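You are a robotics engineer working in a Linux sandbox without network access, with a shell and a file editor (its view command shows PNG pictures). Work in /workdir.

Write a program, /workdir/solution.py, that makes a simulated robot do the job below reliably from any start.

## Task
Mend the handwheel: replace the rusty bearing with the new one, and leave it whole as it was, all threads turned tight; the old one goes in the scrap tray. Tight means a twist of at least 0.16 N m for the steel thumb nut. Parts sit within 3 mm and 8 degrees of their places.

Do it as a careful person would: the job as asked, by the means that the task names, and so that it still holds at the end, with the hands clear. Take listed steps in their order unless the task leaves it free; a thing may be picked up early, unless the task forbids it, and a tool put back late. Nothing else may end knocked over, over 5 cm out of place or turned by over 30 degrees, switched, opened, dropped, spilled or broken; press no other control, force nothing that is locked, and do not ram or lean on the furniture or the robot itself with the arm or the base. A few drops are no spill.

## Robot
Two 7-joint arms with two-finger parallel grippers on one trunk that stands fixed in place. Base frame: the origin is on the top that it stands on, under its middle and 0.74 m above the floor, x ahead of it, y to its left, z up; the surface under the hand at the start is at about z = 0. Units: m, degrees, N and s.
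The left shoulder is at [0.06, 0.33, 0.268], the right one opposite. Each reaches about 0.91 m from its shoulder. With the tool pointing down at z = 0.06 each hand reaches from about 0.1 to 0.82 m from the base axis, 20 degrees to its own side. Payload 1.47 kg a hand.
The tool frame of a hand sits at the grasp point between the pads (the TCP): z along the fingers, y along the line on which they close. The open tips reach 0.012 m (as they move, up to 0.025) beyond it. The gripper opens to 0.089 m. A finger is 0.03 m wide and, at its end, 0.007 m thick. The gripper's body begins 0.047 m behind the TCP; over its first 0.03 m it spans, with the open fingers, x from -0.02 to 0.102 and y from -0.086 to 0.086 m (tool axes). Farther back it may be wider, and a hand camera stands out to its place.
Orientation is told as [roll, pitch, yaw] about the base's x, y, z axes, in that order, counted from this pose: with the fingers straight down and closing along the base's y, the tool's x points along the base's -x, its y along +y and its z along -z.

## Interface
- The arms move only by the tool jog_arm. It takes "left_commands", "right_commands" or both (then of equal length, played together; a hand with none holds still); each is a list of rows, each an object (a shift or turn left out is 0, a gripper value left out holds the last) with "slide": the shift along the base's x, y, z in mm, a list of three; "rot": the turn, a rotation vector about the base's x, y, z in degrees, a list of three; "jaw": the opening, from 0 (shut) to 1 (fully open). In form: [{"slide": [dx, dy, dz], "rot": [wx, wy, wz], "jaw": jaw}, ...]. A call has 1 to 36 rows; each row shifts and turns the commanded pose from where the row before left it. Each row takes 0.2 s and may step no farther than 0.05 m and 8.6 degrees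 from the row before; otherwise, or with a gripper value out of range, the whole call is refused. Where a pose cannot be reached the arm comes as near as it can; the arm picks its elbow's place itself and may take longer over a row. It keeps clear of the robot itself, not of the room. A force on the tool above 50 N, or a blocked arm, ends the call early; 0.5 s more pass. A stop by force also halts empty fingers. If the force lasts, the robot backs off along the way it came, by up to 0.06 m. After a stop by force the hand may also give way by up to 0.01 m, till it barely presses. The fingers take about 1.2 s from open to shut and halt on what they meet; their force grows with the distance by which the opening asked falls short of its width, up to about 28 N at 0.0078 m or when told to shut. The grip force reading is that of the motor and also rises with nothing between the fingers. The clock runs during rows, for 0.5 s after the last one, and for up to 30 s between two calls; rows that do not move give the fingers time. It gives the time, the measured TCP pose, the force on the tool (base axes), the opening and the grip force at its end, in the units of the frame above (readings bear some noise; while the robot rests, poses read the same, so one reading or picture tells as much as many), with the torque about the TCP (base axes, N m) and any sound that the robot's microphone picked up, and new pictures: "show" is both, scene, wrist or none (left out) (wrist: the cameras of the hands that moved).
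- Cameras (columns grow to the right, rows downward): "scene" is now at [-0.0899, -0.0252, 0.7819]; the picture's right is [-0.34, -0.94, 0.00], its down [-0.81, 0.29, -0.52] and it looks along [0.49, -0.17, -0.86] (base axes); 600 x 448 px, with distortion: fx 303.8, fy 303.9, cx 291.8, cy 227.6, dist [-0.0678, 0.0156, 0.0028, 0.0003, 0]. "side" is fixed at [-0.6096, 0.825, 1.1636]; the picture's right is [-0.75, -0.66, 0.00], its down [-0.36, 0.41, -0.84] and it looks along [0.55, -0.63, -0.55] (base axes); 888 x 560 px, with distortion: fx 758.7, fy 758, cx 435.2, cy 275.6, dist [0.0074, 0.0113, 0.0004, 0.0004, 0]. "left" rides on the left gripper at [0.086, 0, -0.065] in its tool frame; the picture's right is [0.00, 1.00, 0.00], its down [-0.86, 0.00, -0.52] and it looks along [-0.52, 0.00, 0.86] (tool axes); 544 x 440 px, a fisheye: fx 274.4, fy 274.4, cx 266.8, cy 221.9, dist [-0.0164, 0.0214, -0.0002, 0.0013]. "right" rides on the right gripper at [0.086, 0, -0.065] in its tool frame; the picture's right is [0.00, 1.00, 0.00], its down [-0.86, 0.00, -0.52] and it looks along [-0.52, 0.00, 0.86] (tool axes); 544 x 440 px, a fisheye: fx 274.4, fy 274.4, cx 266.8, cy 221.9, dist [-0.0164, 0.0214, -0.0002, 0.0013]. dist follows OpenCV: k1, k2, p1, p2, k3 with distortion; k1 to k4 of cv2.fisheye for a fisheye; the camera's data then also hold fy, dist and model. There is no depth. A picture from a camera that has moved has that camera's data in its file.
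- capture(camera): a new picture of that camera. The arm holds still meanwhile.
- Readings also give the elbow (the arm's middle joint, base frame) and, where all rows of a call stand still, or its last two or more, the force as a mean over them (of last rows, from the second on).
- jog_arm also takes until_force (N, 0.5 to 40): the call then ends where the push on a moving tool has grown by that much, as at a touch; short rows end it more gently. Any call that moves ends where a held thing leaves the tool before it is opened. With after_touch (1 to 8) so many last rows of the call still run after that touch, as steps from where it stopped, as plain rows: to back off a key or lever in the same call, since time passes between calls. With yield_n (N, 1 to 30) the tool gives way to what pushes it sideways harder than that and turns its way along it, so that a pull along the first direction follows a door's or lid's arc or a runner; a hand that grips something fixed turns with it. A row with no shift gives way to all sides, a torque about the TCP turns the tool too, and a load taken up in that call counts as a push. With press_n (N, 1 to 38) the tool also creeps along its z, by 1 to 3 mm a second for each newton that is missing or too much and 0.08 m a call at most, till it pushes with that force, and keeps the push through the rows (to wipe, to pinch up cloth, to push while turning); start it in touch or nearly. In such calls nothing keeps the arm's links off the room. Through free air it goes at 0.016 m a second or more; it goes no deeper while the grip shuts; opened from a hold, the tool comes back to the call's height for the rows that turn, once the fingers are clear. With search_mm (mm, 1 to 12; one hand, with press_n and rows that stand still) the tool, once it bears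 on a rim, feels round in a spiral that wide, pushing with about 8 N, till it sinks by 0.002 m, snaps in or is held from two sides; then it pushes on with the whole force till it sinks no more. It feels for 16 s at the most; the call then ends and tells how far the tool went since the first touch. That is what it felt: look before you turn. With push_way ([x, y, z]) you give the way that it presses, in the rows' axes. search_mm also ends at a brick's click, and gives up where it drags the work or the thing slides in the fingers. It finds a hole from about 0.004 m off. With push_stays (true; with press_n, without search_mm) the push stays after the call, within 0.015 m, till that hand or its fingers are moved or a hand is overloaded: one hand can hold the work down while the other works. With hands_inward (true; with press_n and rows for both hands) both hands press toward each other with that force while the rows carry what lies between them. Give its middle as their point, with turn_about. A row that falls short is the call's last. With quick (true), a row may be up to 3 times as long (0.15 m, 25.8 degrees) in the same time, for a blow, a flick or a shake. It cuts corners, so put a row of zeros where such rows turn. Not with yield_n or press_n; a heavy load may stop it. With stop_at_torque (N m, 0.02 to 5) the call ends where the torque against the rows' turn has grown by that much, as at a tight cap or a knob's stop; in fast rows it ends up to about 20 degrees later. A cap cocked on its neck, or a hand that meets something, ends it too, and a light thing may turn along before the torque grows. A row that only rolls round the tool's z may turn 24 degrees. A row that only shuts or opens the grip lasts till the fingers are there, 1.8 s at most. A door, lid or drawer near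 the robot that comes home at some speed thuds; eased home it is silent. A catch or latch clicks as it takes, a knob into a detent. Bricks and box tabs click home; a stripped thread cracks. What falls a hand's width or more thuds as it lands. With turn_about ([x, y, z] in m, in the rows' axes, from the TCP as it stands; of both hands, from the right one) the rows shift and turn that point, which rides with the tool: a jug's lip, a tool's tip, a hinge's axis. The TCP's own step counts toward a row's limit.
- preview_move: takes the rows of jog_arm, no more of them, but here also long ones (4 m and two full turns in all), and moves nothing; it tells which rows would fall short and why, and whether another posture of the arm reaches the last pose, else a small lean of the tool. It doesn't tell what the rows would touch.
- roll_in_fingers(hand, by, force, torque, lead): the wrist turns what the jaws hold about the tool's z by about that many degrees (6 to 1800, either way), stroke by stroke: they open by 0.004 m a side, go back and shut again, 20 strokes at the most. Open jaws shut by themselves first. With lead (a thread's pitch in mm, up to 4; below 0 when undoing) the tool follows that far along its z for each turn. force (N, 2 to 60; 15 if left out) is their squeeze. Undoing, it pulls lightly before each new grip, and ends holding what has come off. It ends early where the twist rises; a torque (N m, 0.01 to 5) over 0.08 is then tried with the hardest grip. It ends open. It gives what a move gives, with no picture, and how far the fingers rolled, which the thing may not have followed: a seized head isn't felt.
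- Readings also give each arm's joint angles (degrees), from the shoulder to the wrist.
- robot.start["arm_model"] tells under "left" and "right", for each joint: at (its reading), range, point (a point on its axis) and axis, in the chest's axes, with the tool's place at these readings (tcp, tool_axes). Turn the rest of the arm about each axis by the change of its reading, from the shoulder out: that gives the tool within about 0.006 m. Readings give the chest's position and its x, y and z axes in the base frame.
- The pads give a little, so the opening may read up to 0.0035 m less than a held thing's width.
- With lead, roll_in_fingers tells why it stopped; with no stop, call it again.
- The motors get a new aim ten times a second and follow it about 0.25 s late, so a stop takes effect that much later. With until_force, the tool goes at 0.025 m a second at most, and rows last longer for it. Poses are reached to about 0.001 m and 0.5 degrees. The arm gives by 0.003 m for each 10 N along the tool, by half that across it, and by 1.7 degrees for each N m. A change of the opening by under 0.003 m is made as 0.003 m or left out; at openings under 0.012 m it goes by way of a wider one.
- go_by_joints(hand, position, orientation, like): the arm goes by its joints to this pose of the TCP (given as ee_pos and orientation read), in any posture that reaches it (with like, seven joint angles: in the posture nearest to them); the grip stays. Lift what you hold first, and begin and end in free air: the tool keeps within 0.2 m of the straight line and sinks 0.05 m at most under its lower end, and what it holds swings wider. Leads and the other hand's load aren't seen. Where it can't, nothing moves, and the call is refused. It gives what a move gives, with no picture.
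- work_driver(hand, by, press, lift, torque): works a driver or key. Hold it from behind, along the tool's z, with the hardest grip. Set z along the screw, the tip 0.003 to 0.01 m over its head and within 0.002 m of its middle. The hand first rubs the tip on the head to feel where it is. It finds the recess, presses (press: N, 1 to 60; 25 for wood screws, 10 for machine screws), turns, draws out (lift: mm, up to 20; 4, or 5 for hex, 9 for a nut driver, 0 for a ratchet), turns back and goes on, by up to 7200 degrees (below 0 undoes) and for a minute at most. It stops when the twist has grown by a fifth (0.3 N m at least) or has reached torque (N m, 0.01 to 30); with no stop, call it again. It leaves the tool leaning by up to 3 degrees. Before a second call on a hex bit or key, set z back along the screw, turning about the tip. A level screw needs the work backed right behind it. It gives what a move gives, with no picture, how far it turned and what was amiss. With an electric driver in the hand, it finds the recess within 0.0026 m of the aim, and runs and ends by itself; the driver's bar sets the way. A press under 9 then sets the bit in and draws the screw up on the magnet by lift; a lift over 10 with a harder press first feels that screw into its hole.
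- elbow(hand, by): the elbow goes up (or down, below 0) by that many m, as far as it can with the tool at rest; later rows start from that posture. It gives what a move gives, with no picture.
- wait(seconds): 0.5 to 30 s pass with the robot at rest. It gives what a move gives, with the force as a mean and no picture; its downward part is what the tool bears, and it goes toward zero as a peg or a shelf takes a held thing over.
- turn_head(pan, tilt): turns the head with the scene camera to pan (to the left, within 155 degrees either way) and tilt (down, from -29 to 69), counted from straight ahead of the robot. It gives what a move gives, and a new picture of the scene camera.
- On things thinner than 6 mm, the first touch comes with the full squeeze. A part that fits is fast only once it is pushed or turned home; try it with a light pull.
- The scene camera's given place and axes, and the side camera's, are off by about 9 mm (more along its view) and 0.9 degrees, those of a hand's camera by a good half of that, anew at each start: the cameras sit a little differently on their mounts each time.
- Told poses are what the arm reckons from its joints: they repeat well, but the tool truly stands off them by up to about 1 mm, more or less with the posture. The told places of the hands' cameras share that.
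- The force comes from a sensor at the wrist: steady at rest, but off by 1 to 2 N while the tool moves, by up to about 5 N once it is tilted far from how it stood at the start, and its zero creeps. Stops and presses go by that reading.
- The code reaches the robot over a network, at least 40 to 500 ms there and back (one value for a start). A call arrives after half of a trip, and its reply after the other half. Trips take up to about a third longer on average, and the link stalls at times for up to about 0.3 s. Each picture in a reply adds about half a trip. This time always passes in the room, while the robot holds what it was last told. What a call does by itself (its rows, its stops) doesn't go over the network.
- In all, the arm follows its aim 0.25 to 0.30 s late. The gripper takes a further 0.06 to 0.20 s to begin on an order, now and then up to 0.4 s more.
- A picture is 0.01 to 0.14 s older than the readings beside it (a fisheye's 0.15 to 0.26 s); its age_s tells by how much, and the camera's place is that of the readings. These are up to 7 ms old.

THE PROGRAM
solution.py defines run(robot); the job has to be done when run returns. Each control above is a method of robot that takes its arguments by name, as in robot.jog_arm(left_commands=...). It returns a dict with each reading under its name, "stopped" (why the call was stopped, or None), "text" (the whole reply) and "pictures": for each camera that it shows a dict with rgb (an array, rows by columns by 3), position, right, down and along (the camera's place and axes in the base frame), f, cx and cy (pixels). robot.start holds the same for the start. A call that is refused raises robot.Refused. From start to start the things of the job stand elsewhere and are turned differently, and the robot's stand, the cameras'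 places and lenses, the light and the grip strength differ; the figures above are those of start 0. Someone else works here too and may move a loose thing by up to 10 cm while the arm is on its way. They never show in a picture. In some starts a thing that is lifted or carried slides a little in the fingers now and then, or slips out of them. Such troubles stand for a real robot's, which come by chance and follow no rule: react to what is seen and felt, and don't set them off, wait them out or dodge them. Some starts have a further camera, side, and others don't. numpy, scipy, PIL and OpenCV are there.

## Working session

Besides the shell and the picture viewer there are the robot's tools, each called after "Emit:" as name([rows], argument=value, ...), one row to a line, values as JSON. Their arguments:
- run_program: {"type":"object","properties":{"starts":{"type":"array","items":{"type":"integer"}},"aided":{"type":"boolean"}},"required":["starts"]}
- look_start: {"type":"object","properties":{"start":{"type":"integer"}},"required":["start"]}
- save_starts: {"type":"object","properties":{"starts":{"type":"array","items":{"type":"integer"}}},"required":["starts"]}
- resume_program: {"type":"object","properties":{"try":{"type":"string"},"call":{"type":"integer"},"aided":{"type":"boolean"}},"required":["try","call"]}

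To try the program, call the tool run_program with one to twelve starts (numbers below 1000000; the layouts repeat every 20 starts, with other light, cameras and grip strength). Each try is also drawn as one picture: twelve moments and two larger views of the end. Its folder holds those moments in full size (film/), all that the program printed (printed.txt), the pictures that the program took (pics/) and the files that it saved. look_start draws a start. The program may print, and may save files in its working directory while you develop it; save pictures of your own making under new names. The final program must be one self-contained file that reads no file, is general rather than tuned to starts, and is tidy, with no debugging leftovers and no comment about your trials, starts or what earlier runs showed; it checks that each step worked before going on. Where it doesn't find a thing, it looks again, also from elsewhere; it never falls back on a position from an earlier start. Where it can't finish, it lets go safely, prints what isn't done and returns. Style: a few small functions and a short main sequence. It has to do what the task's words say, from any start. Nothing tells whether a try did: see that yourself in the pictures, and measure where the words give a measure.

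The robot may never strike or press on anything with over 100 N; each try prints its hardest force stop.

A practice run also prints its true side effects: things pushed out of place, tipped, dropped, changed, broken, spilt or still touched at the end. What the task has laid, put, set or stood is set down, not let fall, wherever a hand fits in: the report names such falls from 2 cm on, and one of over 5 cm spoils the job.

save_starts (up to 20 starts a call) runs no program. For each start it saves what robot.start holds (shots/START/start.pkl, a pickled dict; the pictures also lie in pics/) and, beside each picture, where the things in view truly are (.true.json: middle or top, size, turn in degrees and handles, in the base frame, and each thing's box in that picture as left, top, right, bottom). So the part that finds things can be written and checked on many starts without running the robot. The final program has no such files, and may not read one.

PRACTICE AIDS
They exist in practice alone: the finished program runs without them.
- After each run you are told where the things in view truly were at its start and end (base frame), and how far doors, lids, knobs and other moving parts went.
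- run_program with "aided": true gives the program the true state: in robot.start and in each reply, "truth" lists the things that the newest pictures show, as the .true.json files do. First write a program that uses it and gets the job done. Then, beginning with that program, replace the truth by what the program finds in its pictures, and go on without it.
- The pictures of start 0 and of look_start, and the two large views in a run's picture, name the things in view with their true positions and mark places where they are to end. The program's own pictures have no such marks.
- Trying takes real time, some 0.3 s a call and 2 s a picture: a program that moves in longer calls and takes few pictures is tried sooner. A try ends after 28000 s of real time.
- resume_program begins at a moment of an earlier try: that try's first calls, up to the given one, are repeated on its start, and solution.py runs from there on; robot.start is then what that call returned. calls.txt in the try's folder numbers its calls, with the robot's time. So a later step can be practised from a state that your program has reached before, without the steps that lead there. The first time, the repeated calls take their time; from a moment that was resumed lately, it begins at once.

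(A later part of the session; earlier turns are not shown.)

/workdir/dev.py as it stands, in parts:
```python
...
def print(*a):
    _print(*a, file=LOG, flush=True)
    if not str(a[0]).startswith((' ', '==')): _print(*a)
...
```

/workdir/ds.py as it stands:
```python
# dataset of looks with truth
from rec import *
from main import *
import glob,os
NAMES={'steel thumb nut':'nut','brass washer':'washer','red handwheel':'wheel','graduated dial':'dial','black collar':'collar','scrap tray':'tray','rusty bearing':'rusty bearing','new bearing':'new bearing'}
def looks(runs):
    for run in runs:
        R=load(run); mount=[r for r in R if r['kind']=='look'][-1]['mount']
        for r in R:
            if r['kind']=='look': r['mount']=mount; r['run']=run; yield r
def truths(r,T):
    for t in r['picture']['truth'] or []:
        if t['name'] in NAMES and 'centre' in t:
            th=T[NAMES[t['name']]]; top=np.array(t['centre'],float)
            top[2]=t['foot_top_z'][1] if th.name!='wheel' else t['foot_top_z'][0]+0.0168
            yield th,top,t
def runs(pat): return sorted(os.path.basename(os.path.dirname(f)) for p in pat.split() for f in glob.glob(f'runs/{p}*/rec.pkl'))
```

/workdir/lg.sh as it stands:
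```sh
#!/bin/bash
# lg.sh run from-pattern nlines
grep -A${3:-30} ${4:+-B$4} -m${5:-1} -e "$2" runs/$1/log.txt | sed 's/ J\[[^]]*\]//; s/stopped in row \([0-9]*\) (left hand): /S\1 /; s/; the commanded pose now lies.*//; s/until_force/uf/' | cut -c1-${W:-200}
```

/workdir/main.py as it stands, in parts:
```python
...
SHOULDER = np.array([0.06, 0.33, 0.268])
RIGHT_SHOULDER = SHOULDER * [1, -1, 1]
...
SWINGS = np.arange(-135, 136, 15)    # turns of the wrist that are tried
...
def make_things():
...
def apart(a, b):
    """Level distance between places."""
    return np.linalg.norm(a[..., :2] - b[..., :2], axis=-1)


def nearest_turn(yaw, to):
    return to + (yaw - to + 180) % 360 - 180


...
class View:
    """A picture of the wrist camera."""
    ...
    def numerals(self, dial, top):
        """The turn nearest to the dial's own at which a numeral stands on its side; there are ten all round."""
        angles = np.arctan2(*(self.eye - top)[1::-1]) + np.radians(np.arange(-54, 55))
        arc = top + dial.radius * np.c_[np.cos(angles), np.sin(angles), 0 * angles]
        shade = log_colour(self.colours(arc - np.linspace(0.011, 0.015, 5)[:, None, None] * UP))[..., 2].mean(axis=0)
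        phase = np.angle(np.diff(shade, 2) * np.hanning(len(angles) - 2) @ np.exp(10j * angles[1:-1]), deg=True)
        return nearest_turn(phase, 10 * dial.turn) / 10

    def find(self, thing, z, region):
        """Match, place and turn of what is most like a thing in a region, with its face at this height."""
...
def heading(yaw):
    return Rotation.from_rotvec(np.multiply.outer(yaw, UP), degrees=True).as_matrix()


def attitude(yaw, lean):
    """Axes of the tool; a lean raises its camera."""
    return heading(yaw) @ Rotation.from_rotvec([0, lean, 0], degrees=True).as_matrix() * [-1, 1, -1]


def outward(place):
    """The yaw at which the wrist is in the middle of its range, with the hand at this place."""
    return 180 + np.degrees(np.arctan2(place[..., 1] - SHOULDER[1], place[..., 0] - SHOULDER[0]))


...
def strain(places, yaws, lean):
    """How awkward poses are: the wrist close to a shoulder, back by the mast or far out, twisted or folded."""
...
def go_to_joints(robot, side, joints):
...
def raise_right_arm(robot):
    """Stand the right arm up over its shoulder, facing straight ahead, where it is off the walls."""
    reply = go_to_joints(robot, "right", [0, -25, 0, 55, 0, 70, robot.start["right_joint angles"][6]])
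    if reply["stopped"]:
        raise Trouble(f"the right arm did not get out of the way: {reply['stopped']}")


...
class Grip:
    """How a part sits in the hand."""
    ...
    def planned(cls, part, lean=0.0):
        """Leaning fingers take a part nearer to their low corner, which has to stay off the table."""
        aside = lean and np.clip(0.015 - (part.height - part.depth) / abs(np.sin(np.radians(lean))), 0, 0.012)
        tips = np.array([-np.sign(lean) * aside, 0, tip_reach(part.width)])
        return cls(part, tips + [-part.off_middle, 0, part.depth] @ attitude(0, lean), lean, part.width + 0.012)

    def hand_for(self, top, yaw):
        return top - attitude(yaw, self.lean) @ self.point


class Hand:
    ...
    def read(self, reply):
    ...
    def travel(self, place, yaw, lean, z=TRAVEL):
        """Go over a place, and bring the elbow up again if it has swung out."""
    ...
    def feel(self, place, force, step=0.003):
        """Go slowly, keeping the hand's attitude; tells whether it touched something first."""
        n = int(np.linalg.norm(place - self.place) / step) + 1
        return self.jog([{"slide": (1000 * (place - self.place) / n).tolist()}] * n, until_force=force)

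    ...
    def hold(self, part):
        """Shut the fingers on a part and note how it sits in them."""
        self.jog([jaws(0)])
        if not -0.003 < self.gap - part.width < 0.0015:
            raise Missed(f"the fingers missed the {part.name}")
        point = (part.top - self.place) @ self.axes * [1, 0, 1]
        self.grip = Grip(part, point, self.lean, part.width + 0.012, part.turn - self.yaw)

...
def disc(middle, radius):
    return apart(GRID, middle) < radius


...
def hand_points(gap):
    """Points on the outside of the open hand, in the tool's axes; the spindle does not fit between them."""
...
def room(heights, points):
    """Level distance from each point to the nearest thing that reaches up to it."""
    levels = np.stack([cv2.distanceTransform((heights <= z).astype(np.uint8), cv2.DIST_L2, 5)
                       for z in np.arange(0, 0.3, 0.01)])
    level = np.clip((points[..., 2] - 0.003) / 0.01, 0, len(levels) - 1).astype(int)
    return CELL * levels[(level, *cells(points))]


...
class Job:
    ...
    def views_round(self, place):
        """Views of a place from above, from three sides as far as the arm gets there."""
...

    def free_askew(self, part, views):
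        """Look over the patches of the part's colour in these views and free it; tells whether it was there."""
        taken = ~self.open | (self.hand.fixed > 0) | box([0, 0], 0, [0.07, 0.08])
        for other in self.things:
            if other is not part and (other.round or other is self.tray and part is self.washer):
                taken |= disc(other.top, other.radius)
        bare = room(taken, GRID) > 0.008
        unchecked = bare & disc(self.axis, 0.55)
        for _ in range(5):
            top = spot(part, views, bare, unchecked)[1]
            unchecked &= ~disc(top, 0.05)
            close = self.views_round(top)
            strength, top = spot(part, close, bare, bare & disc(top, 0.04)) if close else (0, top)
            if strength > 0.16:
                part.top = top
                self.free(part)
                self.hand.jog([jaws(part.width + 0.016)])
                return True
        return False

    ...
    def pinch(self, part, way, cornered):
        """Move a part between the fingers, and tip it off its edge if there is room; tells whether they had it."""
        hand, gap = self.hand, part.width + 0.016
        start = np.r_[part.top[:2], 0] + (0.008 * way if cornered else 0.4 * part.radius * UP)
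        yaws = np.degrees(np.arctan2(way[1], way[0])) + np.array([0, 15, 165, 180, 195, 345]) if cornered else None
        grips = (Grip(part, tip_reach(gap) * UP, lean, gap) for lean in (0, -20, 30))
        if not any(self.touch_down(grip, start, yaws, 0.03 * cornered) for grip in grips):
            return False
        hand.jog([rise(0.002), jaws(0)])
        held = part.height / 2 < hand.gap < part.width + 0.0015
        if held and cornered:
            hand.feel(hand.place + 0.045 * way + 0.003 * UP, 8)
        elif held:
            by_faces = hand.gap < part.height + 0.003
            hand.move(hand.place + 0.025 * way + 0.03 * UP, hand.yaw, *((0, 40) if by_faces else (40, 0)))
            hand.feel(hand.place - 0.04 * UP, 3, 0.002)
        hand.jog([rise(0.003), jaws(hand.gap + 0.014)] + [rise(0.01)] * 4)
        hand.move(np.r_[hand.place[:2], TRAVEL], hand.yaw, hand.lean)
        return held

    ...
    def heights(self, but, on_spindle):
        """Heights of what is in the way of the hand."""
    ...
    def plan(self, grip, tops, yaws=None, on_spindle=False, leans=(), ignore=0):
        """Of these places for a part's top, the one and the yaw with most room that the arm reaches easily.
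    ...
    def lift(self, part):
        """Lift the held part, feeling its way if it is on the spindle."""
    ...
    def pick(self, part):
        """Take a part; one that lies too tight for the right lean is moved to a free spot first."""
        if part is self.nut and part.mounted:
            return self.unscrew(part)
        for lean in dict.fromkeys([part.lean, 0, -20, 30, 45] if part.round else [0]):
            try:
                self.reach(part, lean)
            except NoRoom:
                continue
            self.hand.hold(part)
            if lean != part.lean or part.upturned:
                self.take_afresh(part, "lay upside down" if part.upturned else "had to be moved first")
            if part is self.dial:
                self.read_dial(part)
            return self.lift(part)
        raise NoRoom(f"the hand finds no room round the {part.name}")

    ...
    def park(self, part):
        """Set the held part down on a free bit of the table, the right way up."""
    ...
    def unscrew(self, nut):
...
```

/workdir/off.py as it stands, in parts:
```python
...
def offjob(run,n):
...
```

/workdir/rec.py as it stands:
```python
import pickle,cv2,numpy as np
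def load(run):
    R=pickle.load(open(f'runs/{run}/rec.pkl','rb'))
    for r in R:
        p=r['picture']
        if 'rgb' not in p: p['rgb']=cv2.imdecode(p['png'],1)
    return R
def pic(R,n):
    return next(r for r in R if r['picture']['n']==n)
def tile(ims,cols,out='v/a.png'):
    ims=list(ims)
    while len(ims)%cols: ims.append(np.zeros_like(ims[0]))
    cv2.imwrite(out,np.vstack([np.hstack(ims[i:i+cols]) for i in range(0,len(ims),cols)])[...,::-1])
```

```bash
cd /workdir && cat off.py; grep -n -A200 -m1 "== reach new" runs/042_start72/log.txt | grep -v "^.*preview" | cut -c1-200 | head; grep -A70 -m1 "== reach new" runs/042_start72/log.txt | grep -o "(row [0-9]*: [^;]*" | sed 's/row [0-9]*://' | sort | uniq -c; W=230 ./lg.sh 042_start82 "== reach washer" 60 | grep -v preview | head -70
```

```text
from ds import *
class FakeRobot:
    start=pickle.load(open('shots/0/start.pkl','rb'))
def offjob(run,n):
    R=load(run); L=[r for r in R if r['kind']=='look']; mount=L[-1]['mount']
    V=[View(r['picture'],mount) for r in L if r['lean']<5][:7]
    job=Job(FakeRobot()); T={t.name:t for t in job.things}
    for v in V:
        for th,top,t in truths(dict(picture=v.picture),T): th.top=top; th.turn=t['yaw']+90*(th.name in('wheel',))
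    job.axis=job.nut.top*[1,1,0]
    for p in job.things[:6]: p.top=job.axis+p.seat*UP
    job.hand.fixed=fixed_heights(V,job.axis,(job.tray,job.new))
    job.open=room(job.hand.fixed, GRID) > 0.5 * (apart(GRID, job.axis) - 0.3)
    for r in L:
        if r['picture']['n']<=n:
            for th,top,t in truths(r,T):
                if top[2]<0.04: th.top=top; th.turn=t['yaw']+90*(th.name in('wheel',))
    for p in job.things[:6]: p.mounted=apart(p.top,job.axis)<0.01
    return job
203:== reach new bearing 
204-  #186 315s jog1  jaw0.058 p[0.2938, -0.1678, 0.21] o[-0.1, 30.1, 160.8] F[-0.2, -1.0, -0.5] M[0.08, -0.06, 0.09] g0.0584 J[42, 7, 30, 120, -42, 43, 81] 
261-== reach new bearing 
262-  #243 321s jog1  jaw0.058 p[0.2939, -0.1678, 0.21] o[-0.1, 30.1, 160.8] F[-0.4, -1.0, -0.5] M[0.08, -0.08, 0.09] g0.0584 J[42, 7, 30, 120, -42, 43, 81] 
322-== reach new bearing 
323-  #303 327s jog1  jaw0.058 p[0.2938, -0.1678, 0.21] o[-0.1, 30.1, 160.8] F[-0.3, -1.0, -0.5] M[0.07, -0.08, 0.09] g0.0584 J[42, 7, 30, 120, -42, 43, 81] 
377-== reach new bearing 
378-  #357 332s jog1  jaw0.058 p[0.2939, -0.1678, 0.21] o[-0.1, 30.1, 160.8] F[0.2, -1.0, -0.5] M[0.08, 0.01, 0.08] g0.0584 J[42, 7, 30, 120, -42, 43, 81] 
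      1 ( joint 1 at its end (1 is at the shoulder)
     65 ( the arm would meet the other arm
      1 ( the arm would meet the robot's body
== reach washer 
  #92 170s jog1  jaw0.046 p[0.2797, -0.1088, 0.2101] o[-0.1, -0.5, 116.3] F[-0.1, 0.2, -0.2] M[-0.03, -0.02, 0.0] g0.0445 
 PLAN washer [0.2813 0.0701 0.127 ] yaw 175 swing 45 0.3s
  #95 172s jog9  p[0.2811, 0.0697, 0.21] o[0.2, 0.2, 175.4] F[0.0, 0.2, 0.0] M[-0.03, 0.0, 0.0] g0.0445 
  #96 174s elb0 by=0.2 p[0.2823, 0.0702, 0.2101] o[0.1, 0.1, 175.4] F[-0.1, 0.2, 0.0] M[-0.03, -0.02, 0.0] g0.0445 left hand out of reach, approached as far as the arm can: row 1
  #97 175s jog3  p[0.2807, 0.0696, 0.1799] o[0.0, 0.1, 175.3] F[-0.3, 0.4, 0.3] M[-0.06, -0.05, 0.0] g0.0445 
  #98 177s jog6 uf=5 p[0.2811, 0.0702, 0.1516] o[0.0, 0.0, 175.3] F[-0.3, 0.4, -0.3] M[-0.06, -0.04, 0.0] g0.0445 
  #99 178s jog2 uf=4 p[0.2813, 0.0698, 0.1457] o[0.0, 0.1, 175.3] F[-0.2, 0.2, -0.1] M[-0.03, -0.03, 0.0] g0.0445 
  #100 179s jog1  jaw0.000 p[0.2814, 0.0698, 0.1458] o[0.0, 0.1, 175.3] F[0.0, 0.3, 0.1] M[-0.04, -0.01, 0.0] g0.0300 
== lift washer
  #101 181s jog6 uf=12 p[0.2811, 0.0702, 0.1734] o[0.0, 0.1, 175.4] F[0.0, 0.4, -0.6] M[-0.06, 0.0, 0.0] g0.0300 
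  #102 182s jog3  p[0.2811, 0.0704, 0.2101] o[0.0, 0.0, 175.3] F[-0.1, 0.7, -0.5] M[-0.1, 0.0, -0.01] g0.0289 
== park washer
 PLAN washer [ 0.18  -0.07   0.005] yaw 32 swing -75 1.8s
  #105 185s jog19  p[0.2464, 0.0209, 0.2107] o[-0.3, 0.1, 125.4] F[0.0, 0.5, 0.0] M[-0.08, 0.01, 0.0] g0.0000 S7 the held thing left the tool
Trying again: the washer slipped out of the fingers.
== recover washer
  #106 187s jog1  jaw0.046 p[0.2462, 0.0209, 0.2107] o[-0.3, 0.1, 125.4] F[-0.2, 0.5, -0.3] M[-0.08, -0.02, 0.0] g0.0460 
== search washer
  #108 189s jog5  p[0.2463, 0.0211, 0.3103] o[-0.3, 0.1, 125.4] F[-0.2, 0.2, -0.2] M[-0.04, -0.02, 0.0] g0.0460 
  #109 192s jog13  p[0.2999, -0.0004, 0.3101] o[0.3, 25.1, 36.2] F[-0.1, 0.3, -0.3] M[-0.06, 0.0, 0.02] g0.0460 
 LOCATE washer #110 [ 0.4225 -0.08    0.005 ] -> [ 0.4219 -0.0801  0.005 ] -49.9 m0.42 TRUE [0.272, 0.044, 0.119] yaw 43.0 tilt 174 z [0.114, 0.124]
  #112 194s jog5  p[0.3804, 0.0599, 0.31] o[0.0, 24.8, 49.6] F[-0.1, 0.5, 0.0] M[-0.07, -0.01, 0.03] g0.0460 
 LOCATE washer #113 [0.2225 0.0575 0.005 ] -> [0.2339 0.0505 0.005 ] -49.9 m0.17 TRUE [0.272, 0.044, 0.119] yaw 43.0 tilt 174 z [0.114, 0.124]
  #115 197s jog8  p[0.2998, -0.1202, 0.3097] o[0.3, 25.2, 28.3] F[-0.2, 0.3, -0.1] M[-0.04, -0.01, 0.02] g0.0460 
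 LOCATE washer #116 [ 0.4225 -0.1225  0.005 ] -> [ 0.4217 -0.1185  0.005 ] -49.9 m0.38 TRUE [0.272, 0.044, 0.119] yaw 43.0 tilt 174 z [0.114, 0.124]
  #118 199s jog5  p[0.1999, -0.1398, 0.3109] o[-0.3, 24.9, 16.5] F[-0.1, 0.4, -0.1] M[-0.05, -0.01, 0.02] g0.0460 
 LOCATE washer #119 [0.3375 0.125  0.005 ] -> [0.3318 0.1232 0.005 ] -49.9 m0.30 TRUE [0.272, 0.044, 0.119] yaw 43.0 tilt 174 z [0.114, 0.124]
  #121 203s jog14  p[0.3404, 0.1996, 0.3089] o[0.1, 24.9, 65.0] F[-0.1, 0.4, 0.0] M[-0.05, -0.01, 0.02] g0.0460 
 LOCATE washer #122 [0.245  0.0075 0.005 ] -> [0.2497 0.0093 0.005 ] -49.9 m0.32 TRUE [0.272, 0.044, 0.119] yaw 43.0 tilt 174 z [0.114, 0.124]
  #124 207s jog16  p[0.3795, -0.2398, 0.3103] o[-0.2, 24.9, 29.3] F[-0.3, 0.9, -0.2] M[-0.13, -0.03, 0.06] g0.0460 
 LOCATE washer #125 [0.2575 0.1525 0.005 ] -> [0.2521 0.1625 0.005 ] -49.9 m0.27 TRUE [0.272, 0.044, 0.119] yaw 43.0 tilt 174 z [0.114, 0.124]
  #127 213s jog23  p[0.4192, 0.4, 0.31] o[0.4, 25.4, 101.1] F[-0.3, 0.4, -0.3] M[-0.07, -0.03, 0.02] g0.0460 
  #128 214s elb0 by=0.2 p[0.4193, 0.3994, 0.3104] o[0.2, 25.4, 101.0] F[-0.4, 0.4, -0.3] M[-0.07, -0.05, 0.02] g0.0460 left hand out of reach, approached as far as the arm can: row 1
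 LOCATE washer #129 [ 0.215  -0.0775  0.005 ] -> [ 0.2048 -0.0859  0.005 ] -49.9 m0.57 TRUE [0.272, 0.044, 0.119] yaw 43.0 tilt 174 z [0.114, 0.124]
  #131 219s jog16  p[0.299, 0.0004, 0.3101] o[-0.3, 25.0, -144.0] F[-0.2, 0.4, -0.5] M[-0.03, -0.05, -0.03] g0.0460 
  #132 220s elb0 by=0.2 p[0.2988, 0.0008, 0.3104] o[0.0, 24.8, -143.9] F[-0.2, 0.2, 0.1] M[-0.05, -0.03, -0.02] g0.0460 left hand out of reach, approached as far as the arm can: row 1
 LOCATE washer #133 [0.2225 0.0525 0.005 ] -> [0.2289 0.0637 0.005 ] -49.9 m0.22 TRUE [0.272, 0.044, 0.119] yaw 43.0 tilt 174 z [0.114, 0.124]
  #135 223s jog5  p[0.38, 0.0604, 0.3106] o[-0.1, 24.8, -130.5] F[-0.5, 0.4, -0.6] M[-0.03, -0.1, -0.04] g0.0460 
  #136 224s elb0 by=0.2 p[0.3799, 0.0602, 0.3106] o[-0.1, 24.8, -130.0] F[-0.4, 0.3, -0.3] M[-0.03, -0.06, -0.03] g0.0460 left hand out of reach, approached as far as the arm can: row 1
 LOCATE washer #137 [ 0.4325 -0.155   0.005 ] -> [ 0.4334 -0.1621  0.005 ] -49.9 m0.17 TRUE [0.272, 0.044, 0.119] yaw 43.0 tilt 174 z [0.114, 0.124]
  #139 226s jog8  p[0.3003, -0.12, 0.3091] o[-0.1, 25.2, -152.3] F[-0.2, 0.1, -0.3] M[-0.02, -0.04, -0.02] g0.0460 
  #140 228s elb0 by=0.2 p[0.3005, -0.1198, 0.3091] o[-0.1, 25.2, -152.2] F[-0.3, 0.3, -0.1] M[-0.05, -0.04, -0.03] g0.0460 left hand out of reach, approached as far as the arm can: row 1
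 LOCATE washer #141 [0.2225 0.1    0.005 ] -> [0.2345 0.1041 0.005 ] -49.9 m0.24 TRUE [0.272, 0.044, 0.119] yaw 43.0 tilt 174 z [0.114, 0.124]
  #143 230s jog5  p[0.1995, -0.1404, 0.3097] o[-0.2, 25.1, -163.4] F[-0.2, 0.5, -0.3] M[-0.07, -0.04, -0.03] g0.0460 
 LOCATE washer #144 [ 0.4775 -0.1425  0.005 ] -> [ 0.4905 -0.1316  0.005 ] -49.9 m0.06 TRUE [0.272, 0.044, 0.119] yaw 43.0 tilt 174 z [0.114, 0.124]
  #146 233s jog14  p[0.3404, 0.2006, 0.3102] o[0.4, 24.6, -114.8] F[-0.4, 0.2, -0.4] M[0.0, -0.07, -0.03] g0.0460 
 LOCATE washer #147 [ 0.235 -0.05   0.005] -> [ 0.2378 -0.0416  0.005 ] -49.9 m0.36 TRUE [0.272, 0.044, 0.119] yaw 43.0 tilt 174 z [0.114, 0.124]
  #149 238s jog16  p[0.3795, -0.2408, 0.3101] o[0.1, 25.2, -150.4] F[-0.5, 0.1, 0.0] M[-0.01, -0.06, -0.02] g0.0460 
 LOCATE washer #150 [0.22   0.1375 0.005 ] -> [0.2148 0.1461 0.005 ] -49.9 m0.21 TRUE [0.272, 0.044, 0.119] yaw 43.0 tilt 174 z [0.114, 0.124]
  #152 244s jog23  p[0.4193, 0.4, 0.3102] o[-0.4, 24.8, -79.5] F[-0.3, 0.1, -0.1] M[-0.01, -0.05, -0.02] g0.0460 
 LOCATE washer #153 [0.3625 0.1975 0.005 ] -> [0.3623 0.1891 0.005 ] -49.9 m0.09 TRUE [0.272, 0.044, 0.119] yaw 43.0 tilt 174 z [0.114, 0.124]
 SPOT washer 0.14 [ 0.415 -0.185  0.005] TRUE [0.272, 0.044, 0.119] yaw 43.0 tilt 174 z [0.114, 0.124]
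  #155 255s jog34  p[0.4155, -0.1842, 0.3101] o[0.2, 0.2, 24.8] F[-0.4, 0.5, -0.1] M[-0.08, -0.05, 0.0] g0.0460 
  #158 258s jog14  p[0.4156, -0.1859, 0.3102] o[-0.1, -0.1, 124.4] F[-0.6, 0.5, -0.1] M[-0.07, -0.08, 0.0] g0.0460 
  #161 262s jog14  p[0.4159, -0.1843, 0.3107] o[0.1, 0.0, -135.1] F[-0.5, 0.4, -0.5] M[-0.06, -0.08, 0.0] g0.0460 
  #162 263s elb0 by=0.2 p[0.4161, -0.1843, 0.3107] o[0.1, 0.0, -135.1] F[-0.6, 0.5, -0.1] M[-0.08, -0.08, 0.0] g0.0460 left hand out of reach, approached as far as the arm can: row 1
 SPOT washer 0.0 [ 0.3775 -0.1975  0.005 ] TRUE [0.272, 0.044, 0.119] yaw 43.0 tilt 174 z [0.114, 0.124]
 SPOT washer 0.14 [0.2575 0.0075 0.037 ] TRUE [0.272, 0.044, 0.119] yaw 43.0 tilt 174 z [0.114, 0.124]
  #165 274s jog27  p[0.2571, 0.0084, 0.3102] o[-0.3, 0.1, 21.4] F[-0.7, 0.4, -0.2] M[-0.06, -0.1, 0.0] g0.0460 
  #168 278s jog14  p[0.2573, 0.0066, 0.3099] o[0.1, 0.2, 121.6] F[-0.4, 0.4, 0.0] M[-0.06, -0.06, 0.0] g0.0460 
```

```bash
cd /workdir && cat ds.py | head -30; cat > t42.py <<'EOF'
from off import *
job=offjob('042_start72',185); part=job.new
print([(t.name,t.top) for t in job.things])
for lean in (30,0,45,-20):
    grip=Grip.planned(part,lean); hull=(hand_points(grip.gap)-grip.point)@attitude(0,lean).T
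    yaws=outward(part.top)+SWINGS; tops=np.tile(part.top,(len(yaws),1)); H=job.heights(part,False)
    pts=tops[:,None]+hull@heading(-yaws); R=room(H,pts); places=grip.hand_for(tops,yaws)
    print('lean',lean)
    for sw,r,p,c in zip(SWINGS,R,pts,strain(places,yaws,lean)): print(sw,'%.4f'%r.min(),p[r.argmin()],'%.3f'%c)
    break
EOF
python3 t42.py;  grep -A60 -m1 "== reach new" runs/042_start72/log.txt | sed 's/left hand would fall short//; s/the arm would meet the//; s/another posture.*/AP/; s/no clear posture.*/NC/' | cut -c1-120 | head -60
```

```text
# dataset of looks with truth
from rec import *
from main import *
import glob,os
NAMES={'steel thumb nut':'nut','brass washer':'washer','red handwheel':'wheel','graduated dial':'dial','black collar':'collar','scrap tray':'tray','rusty bearing':'rusty bearing','new bearing':'new bearing'}
def looks(runs):
    for run in runs:
        R=load(run); mount=[r for r in R if r['kind']=='look'][-1]['mount']
        for r in R:
            if r['kind']=='look': r['mount']=mount; r['run']=run; yield r
def truths(r,T):
    for t in r['picture']['truth'] or []:
        if t['name'] in NAMES and 'centre' in t:
            th=T[NAMES[t['name']]]; top=np.array(t['centre'],float)
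            top[2]=t['foot_top_z'][1] if th.name!='wheel' else t['foot_top_z'][0]+0.0168
            yield th,top,t
def runs(pat): return sorted(os.path.basename(os.path.dirname(f)) for p in pat.split() for f in glob.glob(f'runs/{p}*/rec.pkl'))
[('nut', array([ 0.28 , -0.029,  0.017])), ('washer', array([0.28 , 0.09 , 0.005])), ('wheel', array([0.3   , 0.29  , 0.0168])), ('dial', array([ 0.201, -0.09 ,  0.02 ])), ('collar', array([0.241, 0.03 , 0.012])), ('rusty bearing', array([ 0.303, -0.171,  0.018])), ('new bearing', array([ 0.037, -0.175,  0.014])), ('tray', array([ 0.302, -0.17 ,  0.024]))]
lean 30
-135 0.0000 [ 0.08568824 -0.27600502  0.12145699] 0.069
-120 0.0070 [ 0.10040697 -0.27401637  0.17956817] 0.054
-105 0.0130 [ 0.06385417 -0.25591417  0.058728  ] 0.039
-90 0.0225 [ 0.06052279 -0.24514286  0.072228  ] 0.030
-75 0.0285 [ 0.06687955 -0.23908074  0.078728  ] 0.025
-60 0.0415 [ 0.08244675 -0.22916384  0.078728  ] 0.020
-45 0.0475 [ 0.08543626 -0.08726647  0.09980636] 0.023
-30 0.0350 [ 0.06107873 -0.07771969  0.09980636] 0.049
-15 0.0260 [ 0.03370827 -0.02259287  0.24452008] 0.072
0 0.0000 [ 0.00095047 -0.01479138  0.23636128] 0.089
15 0.0000 [-0.01509973 -0.01757109  0.20371833] 0.093
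30 0.0000 [-0.04583893 -0.01513486  0.22386128] 0.083
45 0.0000 [-0.06225347 -0.01860402  0.2513608 ] 0.063
60 0.0300 [-0.08363051 -0.0464272   0.25801192] 0.064
75 0.0519 [ 0.01140654 -0.2266792   0.05717544] 0.071
90 0.0400 [ 0.01844524 -0.24322646  0.078728  ] 0.077
105 0.0290 [ 0.03673579 -0.24570402  0.078728  ] 0.084
120 0.0180 [ 0.02428737 -0.25930087  0.058728  ] 0.094
135 0.0100 [ 0.04653921 -0.25971866  0.058728  ] 0.103
== reach new bearing 
  #186 315s jog1  jaw0.058 p[0.2938, -0.1678, 0.21] o[-0.1, 30.1, 160.8] F[-0.2, -1.0, -0.5] M[0.08, -0.06, 0.09] g0.058
  #187 preview : row 4, 5, 6, 7 (row 4:  other arm; short by 0.026 m and 14.0 degrees; AP
  #188 preview : row 11, 12, 13 (row 11:  other arm; short by 0.03 m and 0.0 degrees; AP
  #189 preview : row 7, 8, 9, 10 (row 7:  other arm; short by 0.04 m and 21.0 degrees; AP
  #190 preview : row 13, 14, 15, 16 (row 13:  other arm; short by 0.037 m and 0.0 degrees; AP
  #191 preview : row 3, 4, 5, 6 (row 3:  other arm; short by 0.01 m and 5.0 degrees; AP
  #192 preview : row 10, 11, 12 (row 10:  other arm; short by 0.044 m and 0.0 degrees; AP
  #193 preview : row 6, 7, 8, 9 (row 6:  other arm; short by 0.032 m and 15.0 degrees; AP
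  #194 preview : row 12, 13, 14, 15 (row 12:  other arm; short by 0.03 m and 0.0 degrees; AP
  #195 preview : row 4, 5, 6, 7 (row 4:  other arm; short by 0.029 m and 17.0 degrees; AP
  #196 preview : row 11, 12, 13 (row 11: joint 1 at its end (1 is at the shoulder); short by 0.043 m and 0.0 degrees; AP
  #197 preview : row 7, 8, 9, 10 (row 7:  other arm; short by 0.047 m and 28.0 degrees; AP
  #198 preview : row 13, 14, 15, 16 (row 13:  other arm; short by 0.042 m and 0.0 degrees; AP
  #199 preview : row 5, 6, 7, 8 (row 5:  other arm; short by 0.038 m and 24.0 degrees; AP
  #200 preview : row 12, 13, 14 (row 12:  other arm; short by 0.057 m and 0.0 degrees; AP
  #201 preview : row 7, 8, 9, 10, 11 (row 7:  other arm; short by 0.012 m and 8.0 degrees; AP
  #202 preview : row 14, 15, 16, 17 (row 14:  other arm; short by 0.046 m and 0.0 degrees; AP
  #203 preview : row 3, 4, 5, 6 (row 3:  other arm; short by 0.005 m and 2.0 degrees; AP
  #204 preview : row 10, 11, 12 (row 10:  other arm; short by 0.047 m and 0.0 degrees; AP
  #205 preview : row 6, 7, 8, 9 (row 6:  other arm; short by 0.024 m and 9.0 degrees; AP
  #206 preview : row 12, 13, 14, 15 (row 12:  other arm; short by 0.02 m and 0.0 degrees; AP
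  #207 preview : row 5, 6, 7, 8 (row 5:  other arm; short by 0.038 m and 27.0 degrees; AP
  #208 preview : row 12, 13, 14 (row 12:  other arm; short by 0.076 m and 0.0 degrees; AP
  #209 preview : row 7, 8, 9, 10, 11 (row 7:  other arm; short by 0.018 m and 13.0 degrees; AP
  #210 preview : row 14, 15, 16, 17 (row 14:  other arm; short by 0.047 m and 0.0 degrees; AP
  #211 preview : row 2, 3, 4, 5 (row 2:  other arm; short by 0.057 m and 3.0 degrees; AP
  #212 preview : row 7, 8, 9 (row 7:  robot's body; short by 0.028 m and 0.0 degrees; AP
  #213 preview : row 4, 5, 6, 7, 8 (row 4:  other arm; short by 0.022 m and 1.0 degrees; AP
  #214 preview : row 9, 10, 11, 12 (row 9:  other arm; short by 0.046 m and 0.0 degrees; AP
  #215 preview : row 2, 3, 4, 5 (row 2:  other arm; short by 0.053 m and 0.0 degrees; AP
  #216 preview : row 6, 7, 8, 9 (row 6:  other arm; short by 0.009 m and 0.0 degrees; AP
  #217 preview : row 4, 5, 6, 7, 8 (row 4:  other arm; short by 0.021 m and 0.0 degrees; AP
  #218 preview : row 9, 10, 11, 12 (row 9:  other arm; short by 0.067 m and 0.0 degrees; AP
  #219 preview : row 2, 3, 4, 5 (row 2:  other arm; short by 0.049 m and 3.0 degrees; AP
  #220 preview : row 6, 7, 8, 9 (row 6:  other arm; short by 0.023 m and 0.0 degrees; AP
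  #221 preview : row 4, 5, 6, 7, 8 (row 4:  other arm; short by 0.015 m and 1.0 degrees; AP
  #222 preview : row 9, 10, 11, 12 (row 9:  other arm; short by 0.08 m and 0.0 degrees; AP
  #223 preview : row 3, 4, 5 (row 3:  other arm; short by 0.062 m and 22.0 degrees; AP
  #224 preview : row 9, 10, 11 (row 9:  other arm; short by 0.046 m and 0.0 degrees; AP
  #225 preview : row 5, 6, 7, 8 (row 5:  other arm; short by 0.066 m and 23.0 degrees; AP
  #226 preview : row 11, 12, 13, 14 (row 11:  other arm; short by 0.011 m and 0.0 degrees; AP
  #227 preview : row 5, 6, 7, 8, 9 (row 5:  other arm; short by 0.012 m and 9.0 degrees; NC
  #228 preview : row 12, 13, 14, 15 (row 12:  other arm; short by 0.013 m and 0.0 degrees; NC
  #229 preview : row 8, 9, 10, 11, 12 (row 8:  other arm; short by 0.03 m and 24.0 degrees; NC
  #230 preview : row 15, 16, 17, 18 (row 15:  other arm; short by 0.064 m and 0.0 degrees; NC
  #231 preview : row 2, 3, 4, 5 (row 2:  other arm; short by 0.056 m and 6.0 degrees; AP
  #232 preview : row 7, 8, 9, 10 (row 7:  other arm; short by 0.02 m and 0.0 degrees; AP
  #233 preview : row 4, 5, 6, 7, 8 (row 4:  other arm; short by 0.015 m and 2.0 degrees; AP
  #234 preview : row 10, 11, 12, 13 (row 10:  other arm; short by 0.073 m and 0.0 degrees; AP
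  #235 preview : row 2, 3, 4, 5 (row 2:  other arm; short by 0.06 m and 11.0 degrees; NC
  #236 preview : row 7, 8, 9, 10 (row 7:  other arm; short by 0.032 m and 0.0 degrees; NC
  #237 preview : row 4, 5, 6, 7, 8 (row 4:  other arm; short by 0.024 m and 4.0 degrees; NC
  #238 preview : row 10, 11, 12, 13 (row 10:  other arm; short by 0.071 m and 0.0 degrees; NC
  #239 preview : row 2, 3, 4, 5 (row 2:  other arm; short by 0.072 m and 17.0 degrees; AP
  #240 preview : row 8, 9, 10, 11 (row 8:  other arm; short by 0.057 m and 0.0 degrees; AP
  #241 preview : row 4, 5, 6, 7, 8 (row 4:  other arm; short by 0.042 m and 10.0 degrees; AP
  #242 preview : row 10, 11, 12, 13, 14 (row 10:  other arm; short by 0.022 m and 0.0 degrees; AP
== reach new bearing 
  #243 321s jog1  jaw0.058 p[0.2939, -0.1678, 0.21] o[-0.1, 30.1, 160.8] F[-0.4, -1.0, -0.5] M[0.08, -0.08, 0.09] g0.058
```

```bash
cd /workdir && grep -A16 "^def raise_right_arm" main_v023.py; python3 - <<'EOF'
import pickle, numpy as np
from scipy.spatial.transform import Rotation
np.set_printoptions(precision=3, suppress=True, linewidth=200)
S=pickle.load(open('shots/0/start.pkl','rb')); M=S['arm_model']['right']
def fk(J):
    pts=np.array(M['point']+[M['tcp']],float)
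    for i in reversed(range(7)):
        R=Rotation.from_rotvec(np.multiply(M['axis'][i],J[i]-M['at'][i]),degrees=True); p=np.array(M['point'][i])
        pts[i+1:]=R.apply(pts[i+1:]-p)+p
    return pts+[0,0,0.268]
print(M['range'],M['axis'][:2])
for J in [0,-25,0,55,0,70,0],[90,-25,0,55,0,70,0],[-90,-25,0,55,0,70,0],[180,-25,0,55,0,70,0]:
    print(J, fk(J)[[2,3,4,6,7]].tolist().__repr__()[:0], *fk(J)[[2,3,4,6,7]])
for n in range(20):
    S=pickle.load(open(f'shots/{n}/start.pkl','rb'))
    import json
    T={t['name']:t for f in ('scene',) for t in json.load(open(f'shots/{n}/pics/000_{f}.true.json'))} if False else {}
    print(n,S['right_joint angles'],S['right_ee_pos'])
EOF
ls shots/12/pics; grep -h "^  #1 " runs/025_start52/log.txt | cut -c1-300
```

```text
def raise_right_arm(robot):
    """Stand the right arm up over its shoulder, where its elbow is off the wall."""
    model = robot.start["arm_model"]["right"]
    joints = list(robot.start["right_joint angles"])
    joints[1], joints[3:6] = -10, (55, 0, 70)
    place, axes = np.array(model["tcp"]), np.array(model["tool_axes"])
    for point, axis, at, joint in reversed(list(zip(model["point"], model["axis"], model["at"], joints))):
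        turn = Rotation.from_rotvec(np.multiply(axis, joint - at), degrees=True)
        place, axes = turn.apply(place - point) + point, turn.apply(axes)
    angles = Rotation.from_matrix(axes.T * [-1, 1, -1]).as_euler("xyz", degrees=True)
    reply = robot.go_by_joints(hand="right", position=(place + SHOULDER[2] * UP).tolist(),
                               orientation=angles.tolist(), like=joints)
    if reply["stopped"]:
        raise Trouble(f"the right arm did not get out of the way: {reply['stopped']}")


@dataclass
[[-175.0, 175.0], [-116.0, 118.0], [-175.0, 175.0], [-3.0, 181.0], [-175.0, 175.0], [-95.0, 178.0], [-175.0, 175.0]] [[0.0, 0.0, 1.0], [0.8931, 0.4499, 0.0]]
[0, -25, 0, 55, 0, 70, 0]  [-0.064 -0.33   0.534] [-0.016 -0.33   0.556] [ 0.088 -0.33   0.891] [ 0.197 -0.33   0.949] [ 0.344 -0.33   0.923]
[90, -25, 0, 55, 0, 70, 0]  [ 0.06  -0.454  0.534] [ 0.06  -0.406  0.556] [ 0.06  -0.302  0.891] [ 0.06  -0.193  0.949] [ 0.06  -0.046  0.923]
[-90, -25, 0, 55, 0, 70, 0]  [ 0.06  -0.206  0.534] [ 0.06  -0.254  0.556] [ 0.06  -0.358  0.891] [ 0.06  -0.467  0.949] [ 0.06  -0.614  0.923]
[180, -25, 0, 55, 0, 70, 0]  [ 0.184 -0.33   0.534] [ 0.136 -0.33   0.556] [ 0.032 -0.33   0.891] [-0.077 -0.33   0.949] [-0.224 -0.33   0.923]
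0 [-63.3, -30.5, 33.0, 108.8, 16.1, 97.1, 148.0] [0.3921, -0.4153, 0.4127]
1 [-58.7, -23.0, 21.9, 115.4, 8.5, 86.1, 140.9] [0.3769, -0.5176, 0.3633]
2 [52.5, -30.8, -17.5, 117.6, -8.8, 92.0, -142.8] [0.3465, -0.1833, 0.3873]
3 [43.3, -13.7, -5.4, 105.9, -1.3, 88.0, -141.8] [0.3815, -0.088, 0.3823]
4 [47.6, -17.3, -10.2, 119.0, -3.1, 78.0, -141.5] [0.3785, -0.1013, 0.3211]
5 [63.6, -41.2, -23.8, 117.0, -15.7, 101.2, -137.8] [0.3183, -0.2283, 0.4135]
6 [64.3, -29.4, -25.0, 117.1, -12.0, 90.0, -137.8] [0.3564, -0.1624, 0.3753]
7 [55.4, -19.5, -17.0, 115.0, -5.6, 83.8, -140.1] [0.3742, -0.1135, 0.353]
8 [55.2, -27.6, -18.5, 113.5, -8.6, 93.0, -141.8] [0.3539, -0.1682, 0.3969]
9 [56.5, -22.0, -18.6, 116.0, -7.0, 85.1, -140.1] [0.3704, -0.1285, 0.3585]
10 [56.3, -21.3, -18.0, 110.6, -6.4, 89.7, -140.6] [0.3692, -0.1292, 0.3874]
11 [66.4, -25.5, -25.4, 106.0, -10.7, 97.2, -138.2] [0.3598, -0.1552, 0.4245]
12 [50.6, -48.0, -17.4, 121.4, -13.2, 104.9, -144.7] [0.2817, -0.2724, 0.4156]
13 [72.3, -46.5, -39.8, 125.2, -27.8, 93.3, -139.3] [0.3733, -0.2736, 0.3406]
14 [-60.8, -30.1, 30.2, 122.6, 14.6, 84.1, 144.4] [0.3874, -0.4547, 0.3372]
15 [55.4, -18.1, -16.6, 109.8, -5.1, 87.6, -140.2] [0.3761, -0.1098, 0.3779]
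16 [44.2, -34.6, -13.4, 128.3, -7.7, 85.7, -146.3] [0.3374, -0.1995, 0.3415]
17 [58.1, -20.1, -19.3, 103.5, -6.7, 95.7, -140.8] [0.3681, -0.1332, 0.4227]
18 [-65.2, -19.6, 28.5, 104.4, 9.2, 92.9, 142.4] [0.3954, -0.513, 0.4065]
19 [56.7, -21.2, -18.6, 117.6, -6.7, 82.6, -139.8] [0.3724, -0.1213, 0.3449]
000_left.json
000_left.png
000_left.true.json
000_right.json
000_right.png
000_right.true.json
000_scene.json
000_scene.png
000_scene.true.json
000_side.json
000_side.png
000_side.true.json
  #1 2s go_0  p[0.4624, 0.0112, 0.3534] o[0.0, 0.0, 0.0] F[-0.1, 0.0, 0.2] M[-0.01, -0.02, 0.0] g0.0889 J[31, 8, 8, 87, -1, 85, -141] stops so far: 1, the hardest at 50 N stopped (right hand): the force on the tool passed its limit at 50 N (the readings are from after the stop)
```

View /workdir/runs/023_start52/film.png

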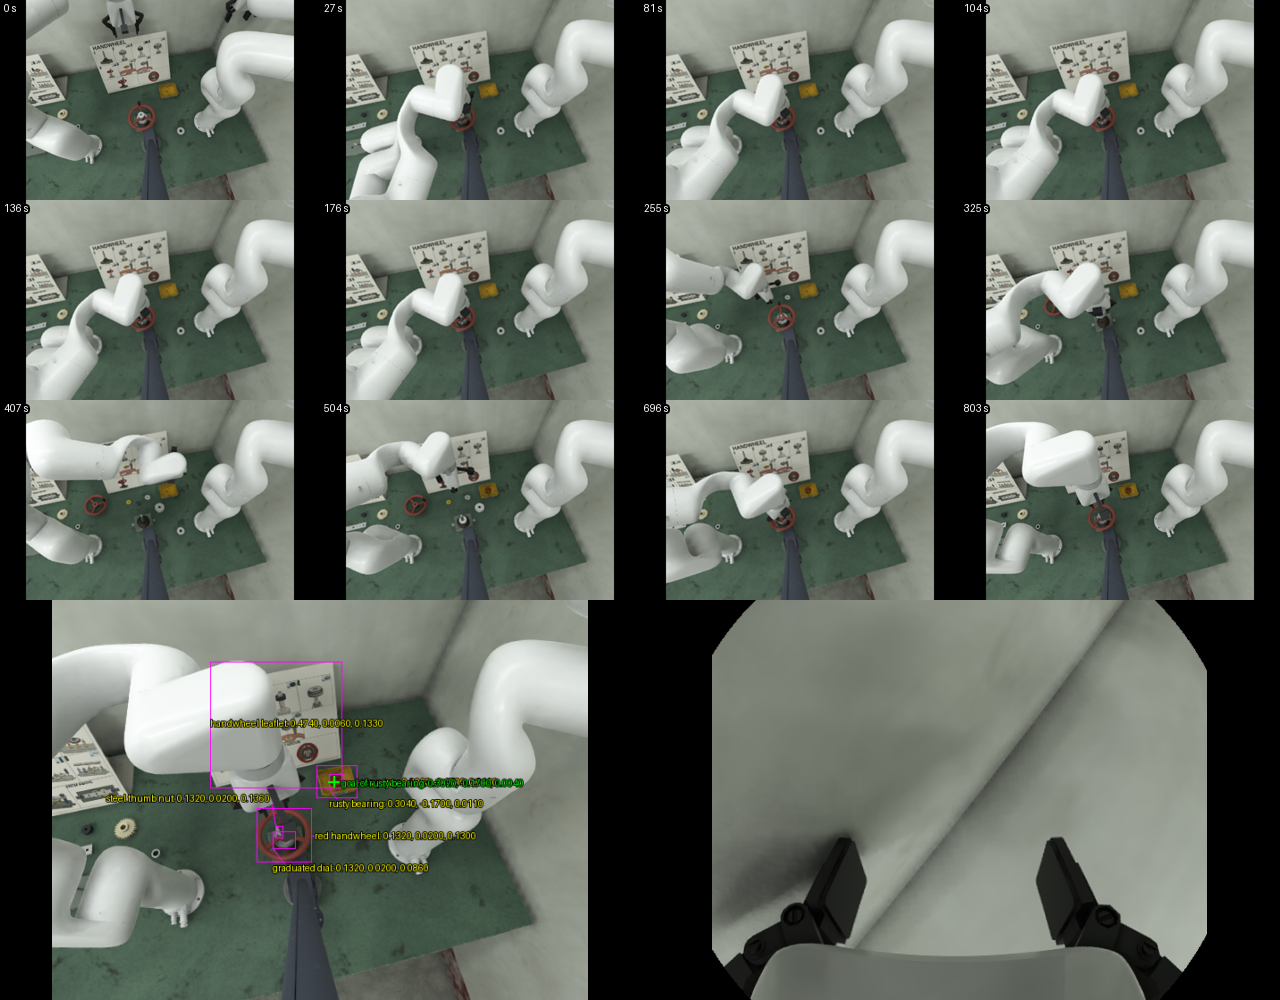

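```bash
cd /workdir && cat > p43.py <<'EOF'
s = open('main.py').read()
def rep(a, b):
    global s
    assert s.count(a) == 1, (s.count(a), a)
    s = s.replace(a, b)
rep('''def raise_right_arm(robot):
    """Stand the right arm up over its shoulder, facing straight ahead, where it is off the walls."""
    reply = go_to_joints(robot, "right", [0, -25, 0, 55, 0, 70, robot.start["right_joint angles"][6]])
''', '''def raise_right_arm(robot, facing=0.0):
    """Stand the right arm up over its shoulder, off the walls; it is narrowest from the side that it faces."""
    back = 25 - 0.22 * abs(facing)
    reply = go_to_joints(robot, "right", [facing, -back, 0, 30 + back, 0, 70, robot.start["right_joint angles"][6]])
''')
rep('''def nearest_turn(yaw, to):''', '''def azimuth(way):
    return np.degrees(np.arctan2(way[..., 1], way[..., 0]))


def nearest_turn(yaw, to):''')
rep('''    return 180 + np.degrees(np.arctan2(place[..., 1] - SHOULDER[1], place[..., 0] - SHOULDER[0]))''',
    '''    return 180 + azimuth(place[..., :2] - SHOULDER[:2])''')
rep('''np.arctan2(*(self.eye - top)[1::-1]) + np.radians(np.arange(-54, 55))''', '''np.radians(azimuth(self.eye - top) + np.arange(-54, 55))''')
rep('''np.degrees(np.arctan2(way[1], way[0])) + np.array''', '''azimuth(way) + np.array''')
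rep('''            return self.unscrew(part)
''', '''            return self.unscrew(part)
        if apart(part.top, RIGHT_SHOULDER) < 0.22:
            with suppress(self.hand.robot.Refused):
                raise_right_arm(self.hand.robot, float(np.clip(azimuth(part.top - RIGHT_SHOULDER), -30, 60)))
''')
rep('''    def free_askew(self, part, views):
        """Look over the patches of the part's colour in these views and free it; tells whether it was there."""
''', '''    def take_off_spokes(self, part):
        """If a part lies on the mounted wheel, set it down on the table; tells whether it was there."""
        hand, grip = self.hand, Grip.planned(part)
        z, region = self.wheel.seat + 0.005 + part.height, disc(self.axis, 0.07) & ~disc(self.axis, 0.02)
        finds = [view.find(part, z, region) for view in self.views_round(self.axis)]
        match, top, _ = max(finds, key=itemgetter(0), default=(0, None, 0))
        if match < 0.6:
            return False
        part.top = top
        yaw = self.plan(grip, top, azimuth(top - self.axis) + np.array([0, 180]), on_spindle=True)[1]
        hand.travel(grip.hand_for(top, yaw), yaw, 0)
        hand.feel(grip.hand_for(top, yaw), 4)
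        hand.hold(part)
        self.lift(part)
        self.park(part)
        return True

    def free_askew(self, part, views):
        """Look over the patches of the part's colour in these views and free it; tells whether it was there."""
        if self.wheel.mounted and self.take_off_spokes(part):
            return True
''')
open('main.py', 'w').write(s)
EOF
python3 p43.py && cat > t43.py <<'EOF'
from ds import *
import sys
T={t.name:t for t in make_things()}
# true and false matches of small parts on the spokes
def ev(run,names,sel):
    for r in looks([run]):
        if not sel(r): continue
        v=View(r['picture'],r['mount']); tr={th.name:(top,t) for th,top,t in truths(r,T)}
        if 'wheel' not in tr or not 0.105<tr['wheel'][0][2]<0.12: continue
        axis=tr['wheel'][0]*[1,1,0]
        if apart(r['place'],axis)>0.06 or r['place'][2]<0.3: continue
        out=[]
        for n in names:
            p=T[n]; m,top,_=v.find(p,0.1128+0.005+p.height,disc(axis,0.07)&~disc(axis,0.02))
            out.append('%s %.2f %s'%(n,m,(top-axis).round(3)[:2]))
        print(run,r['picture']['n'],*out, tr.get('washer',[0])[0]-axis)
ev('042_start82',['washer','nut'],lambda r:True)
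for run in '042_start79','042_start80','042_start81','042_start83','042_start84','042_start85','042_start86','042_start87': ev(run,['washer','nut'],lambda r:r['picture']['n']>30 or r['picture']['n']%4==0)
EOF
python3 t43.py
```

```text
042_start82 8 washer 0.03 [-0.036 -0.005] nut 0.64 [ 0.023 -0.062] [0.    0.    0.127]
042_start82 10 washer -0.02 [ 0.    -0.036] nut 0.07 [-0.01  -0.014] [0.    0.    0.127]
042_start82 12 washer 0.04 [0.029 0.019] nut 0.30 [0.032 0.019] [0.    0.    0.127]
042_start82 14 washer 0.08 [0.006 0.035] nut 0.59 [ 0.06  -0.028] [0.    0.    0.127]
042_start79 8 washer 0.03 [-0.034 -0.013] nut 0.60 [ 0.056 -0.046] [0.    0.    0.127]
042_start79 12 washer 0.02 [0.028 0.02 ] nut 0.45 [0.032 0.018] [0.    0.    0.127]
042_start79 372 washer 0.11 [-0.037 -0.022] nut 0.07 [-0.03  -0.004] [0.    0.    0.127]
042_start80 8 washer 0.10 [-0.039  0.011] nut 0.02 [-0.022  0.007] [0.    0.    0.127]
042_start80 12 washer -0.00 [0.027 0.02 ] nut 0.50 [0.031 0.019] [0.    0.    0.127]
042_start80 363 washer 0.06 [-0.035 -0.016] nut 0.44 [-0.039  0.006] [0.001 0.    0.127]
042_start81 8 washer 0.05 [-0.032  0.034] nut 0.21 [-0.021  0.005] [0.    0.    0.127]
042_start81 12 washer 0.06 [ 0.02  -0.009] nut 0.49 [0.028 0.018] [0.    0.    0.127]
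042_start81 365 washer 0.03 [-0.032 -0.015] nut 0.43 [-0.038  0.008] [0.    0.    0.127]
042_start83 8 washer 0.01 [-0.033 -0.013] nut 0.64 [-0.008 -0.07 ] [0.    0.    0.127]
042_start83 12 washer 0.13 [0.041 0.019] nut 0.34 [0.031 0.019] [0.    0.    0.127]
042_start83 367 washer 0.09 [-0.037 -0.02 ] nut 0.34 [-0.019 -0.004] [ 0.001 -0.001  0.127]
042_start84 373 washer 0.05 [-0.035 -0.02 ] nut 0.39 [-0.018 -0.003] [0.001 0.    0.127]
042_start85 8 washer 0.05 [-0.033  0.035] nut 0.44 [ 0.013 -0.041] [0.    0.    0.127]
042_start85 12 washer 0.02 [0.037 0.009] nut 0.44 [0.029 0.02 ] [0.    0.    0.127]
042_start85 421 washer 0.04 [-0.034 -0.014] nut 0.40 [-0.038  0.006] [0.    0.    0.127]
042_start86 8 washer 0.10 [-0.035 -0.021] nut 0.16 [-0.02  -0.007] [0.    0.    0.127]
042_start86 12 washer 0.04 [0.04 0.01] nut 0.42 [0.029 0.021] [0.    0.    0.127]
042_start86 367 washer 0.09 [-0.034 -0.022] nut 0.05 [-0.027 -0.007] [0.001 0.    0.127]
042_start87 8 washer 0.03 [-0.034 -0.011] nut 0.34 [-0.023 -0.001] [0.    0.    0.127]
042_start87 12 washer 0.02 [0.027 0.02 ] nut 0.35 [0.029 0.02 ] [0.    0.    0.127]
042_start87 371 washer 0.05 [-0.031 -0.018] nut 0.42 [-0.036  0.002] [0.001 0.    0.127]
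```

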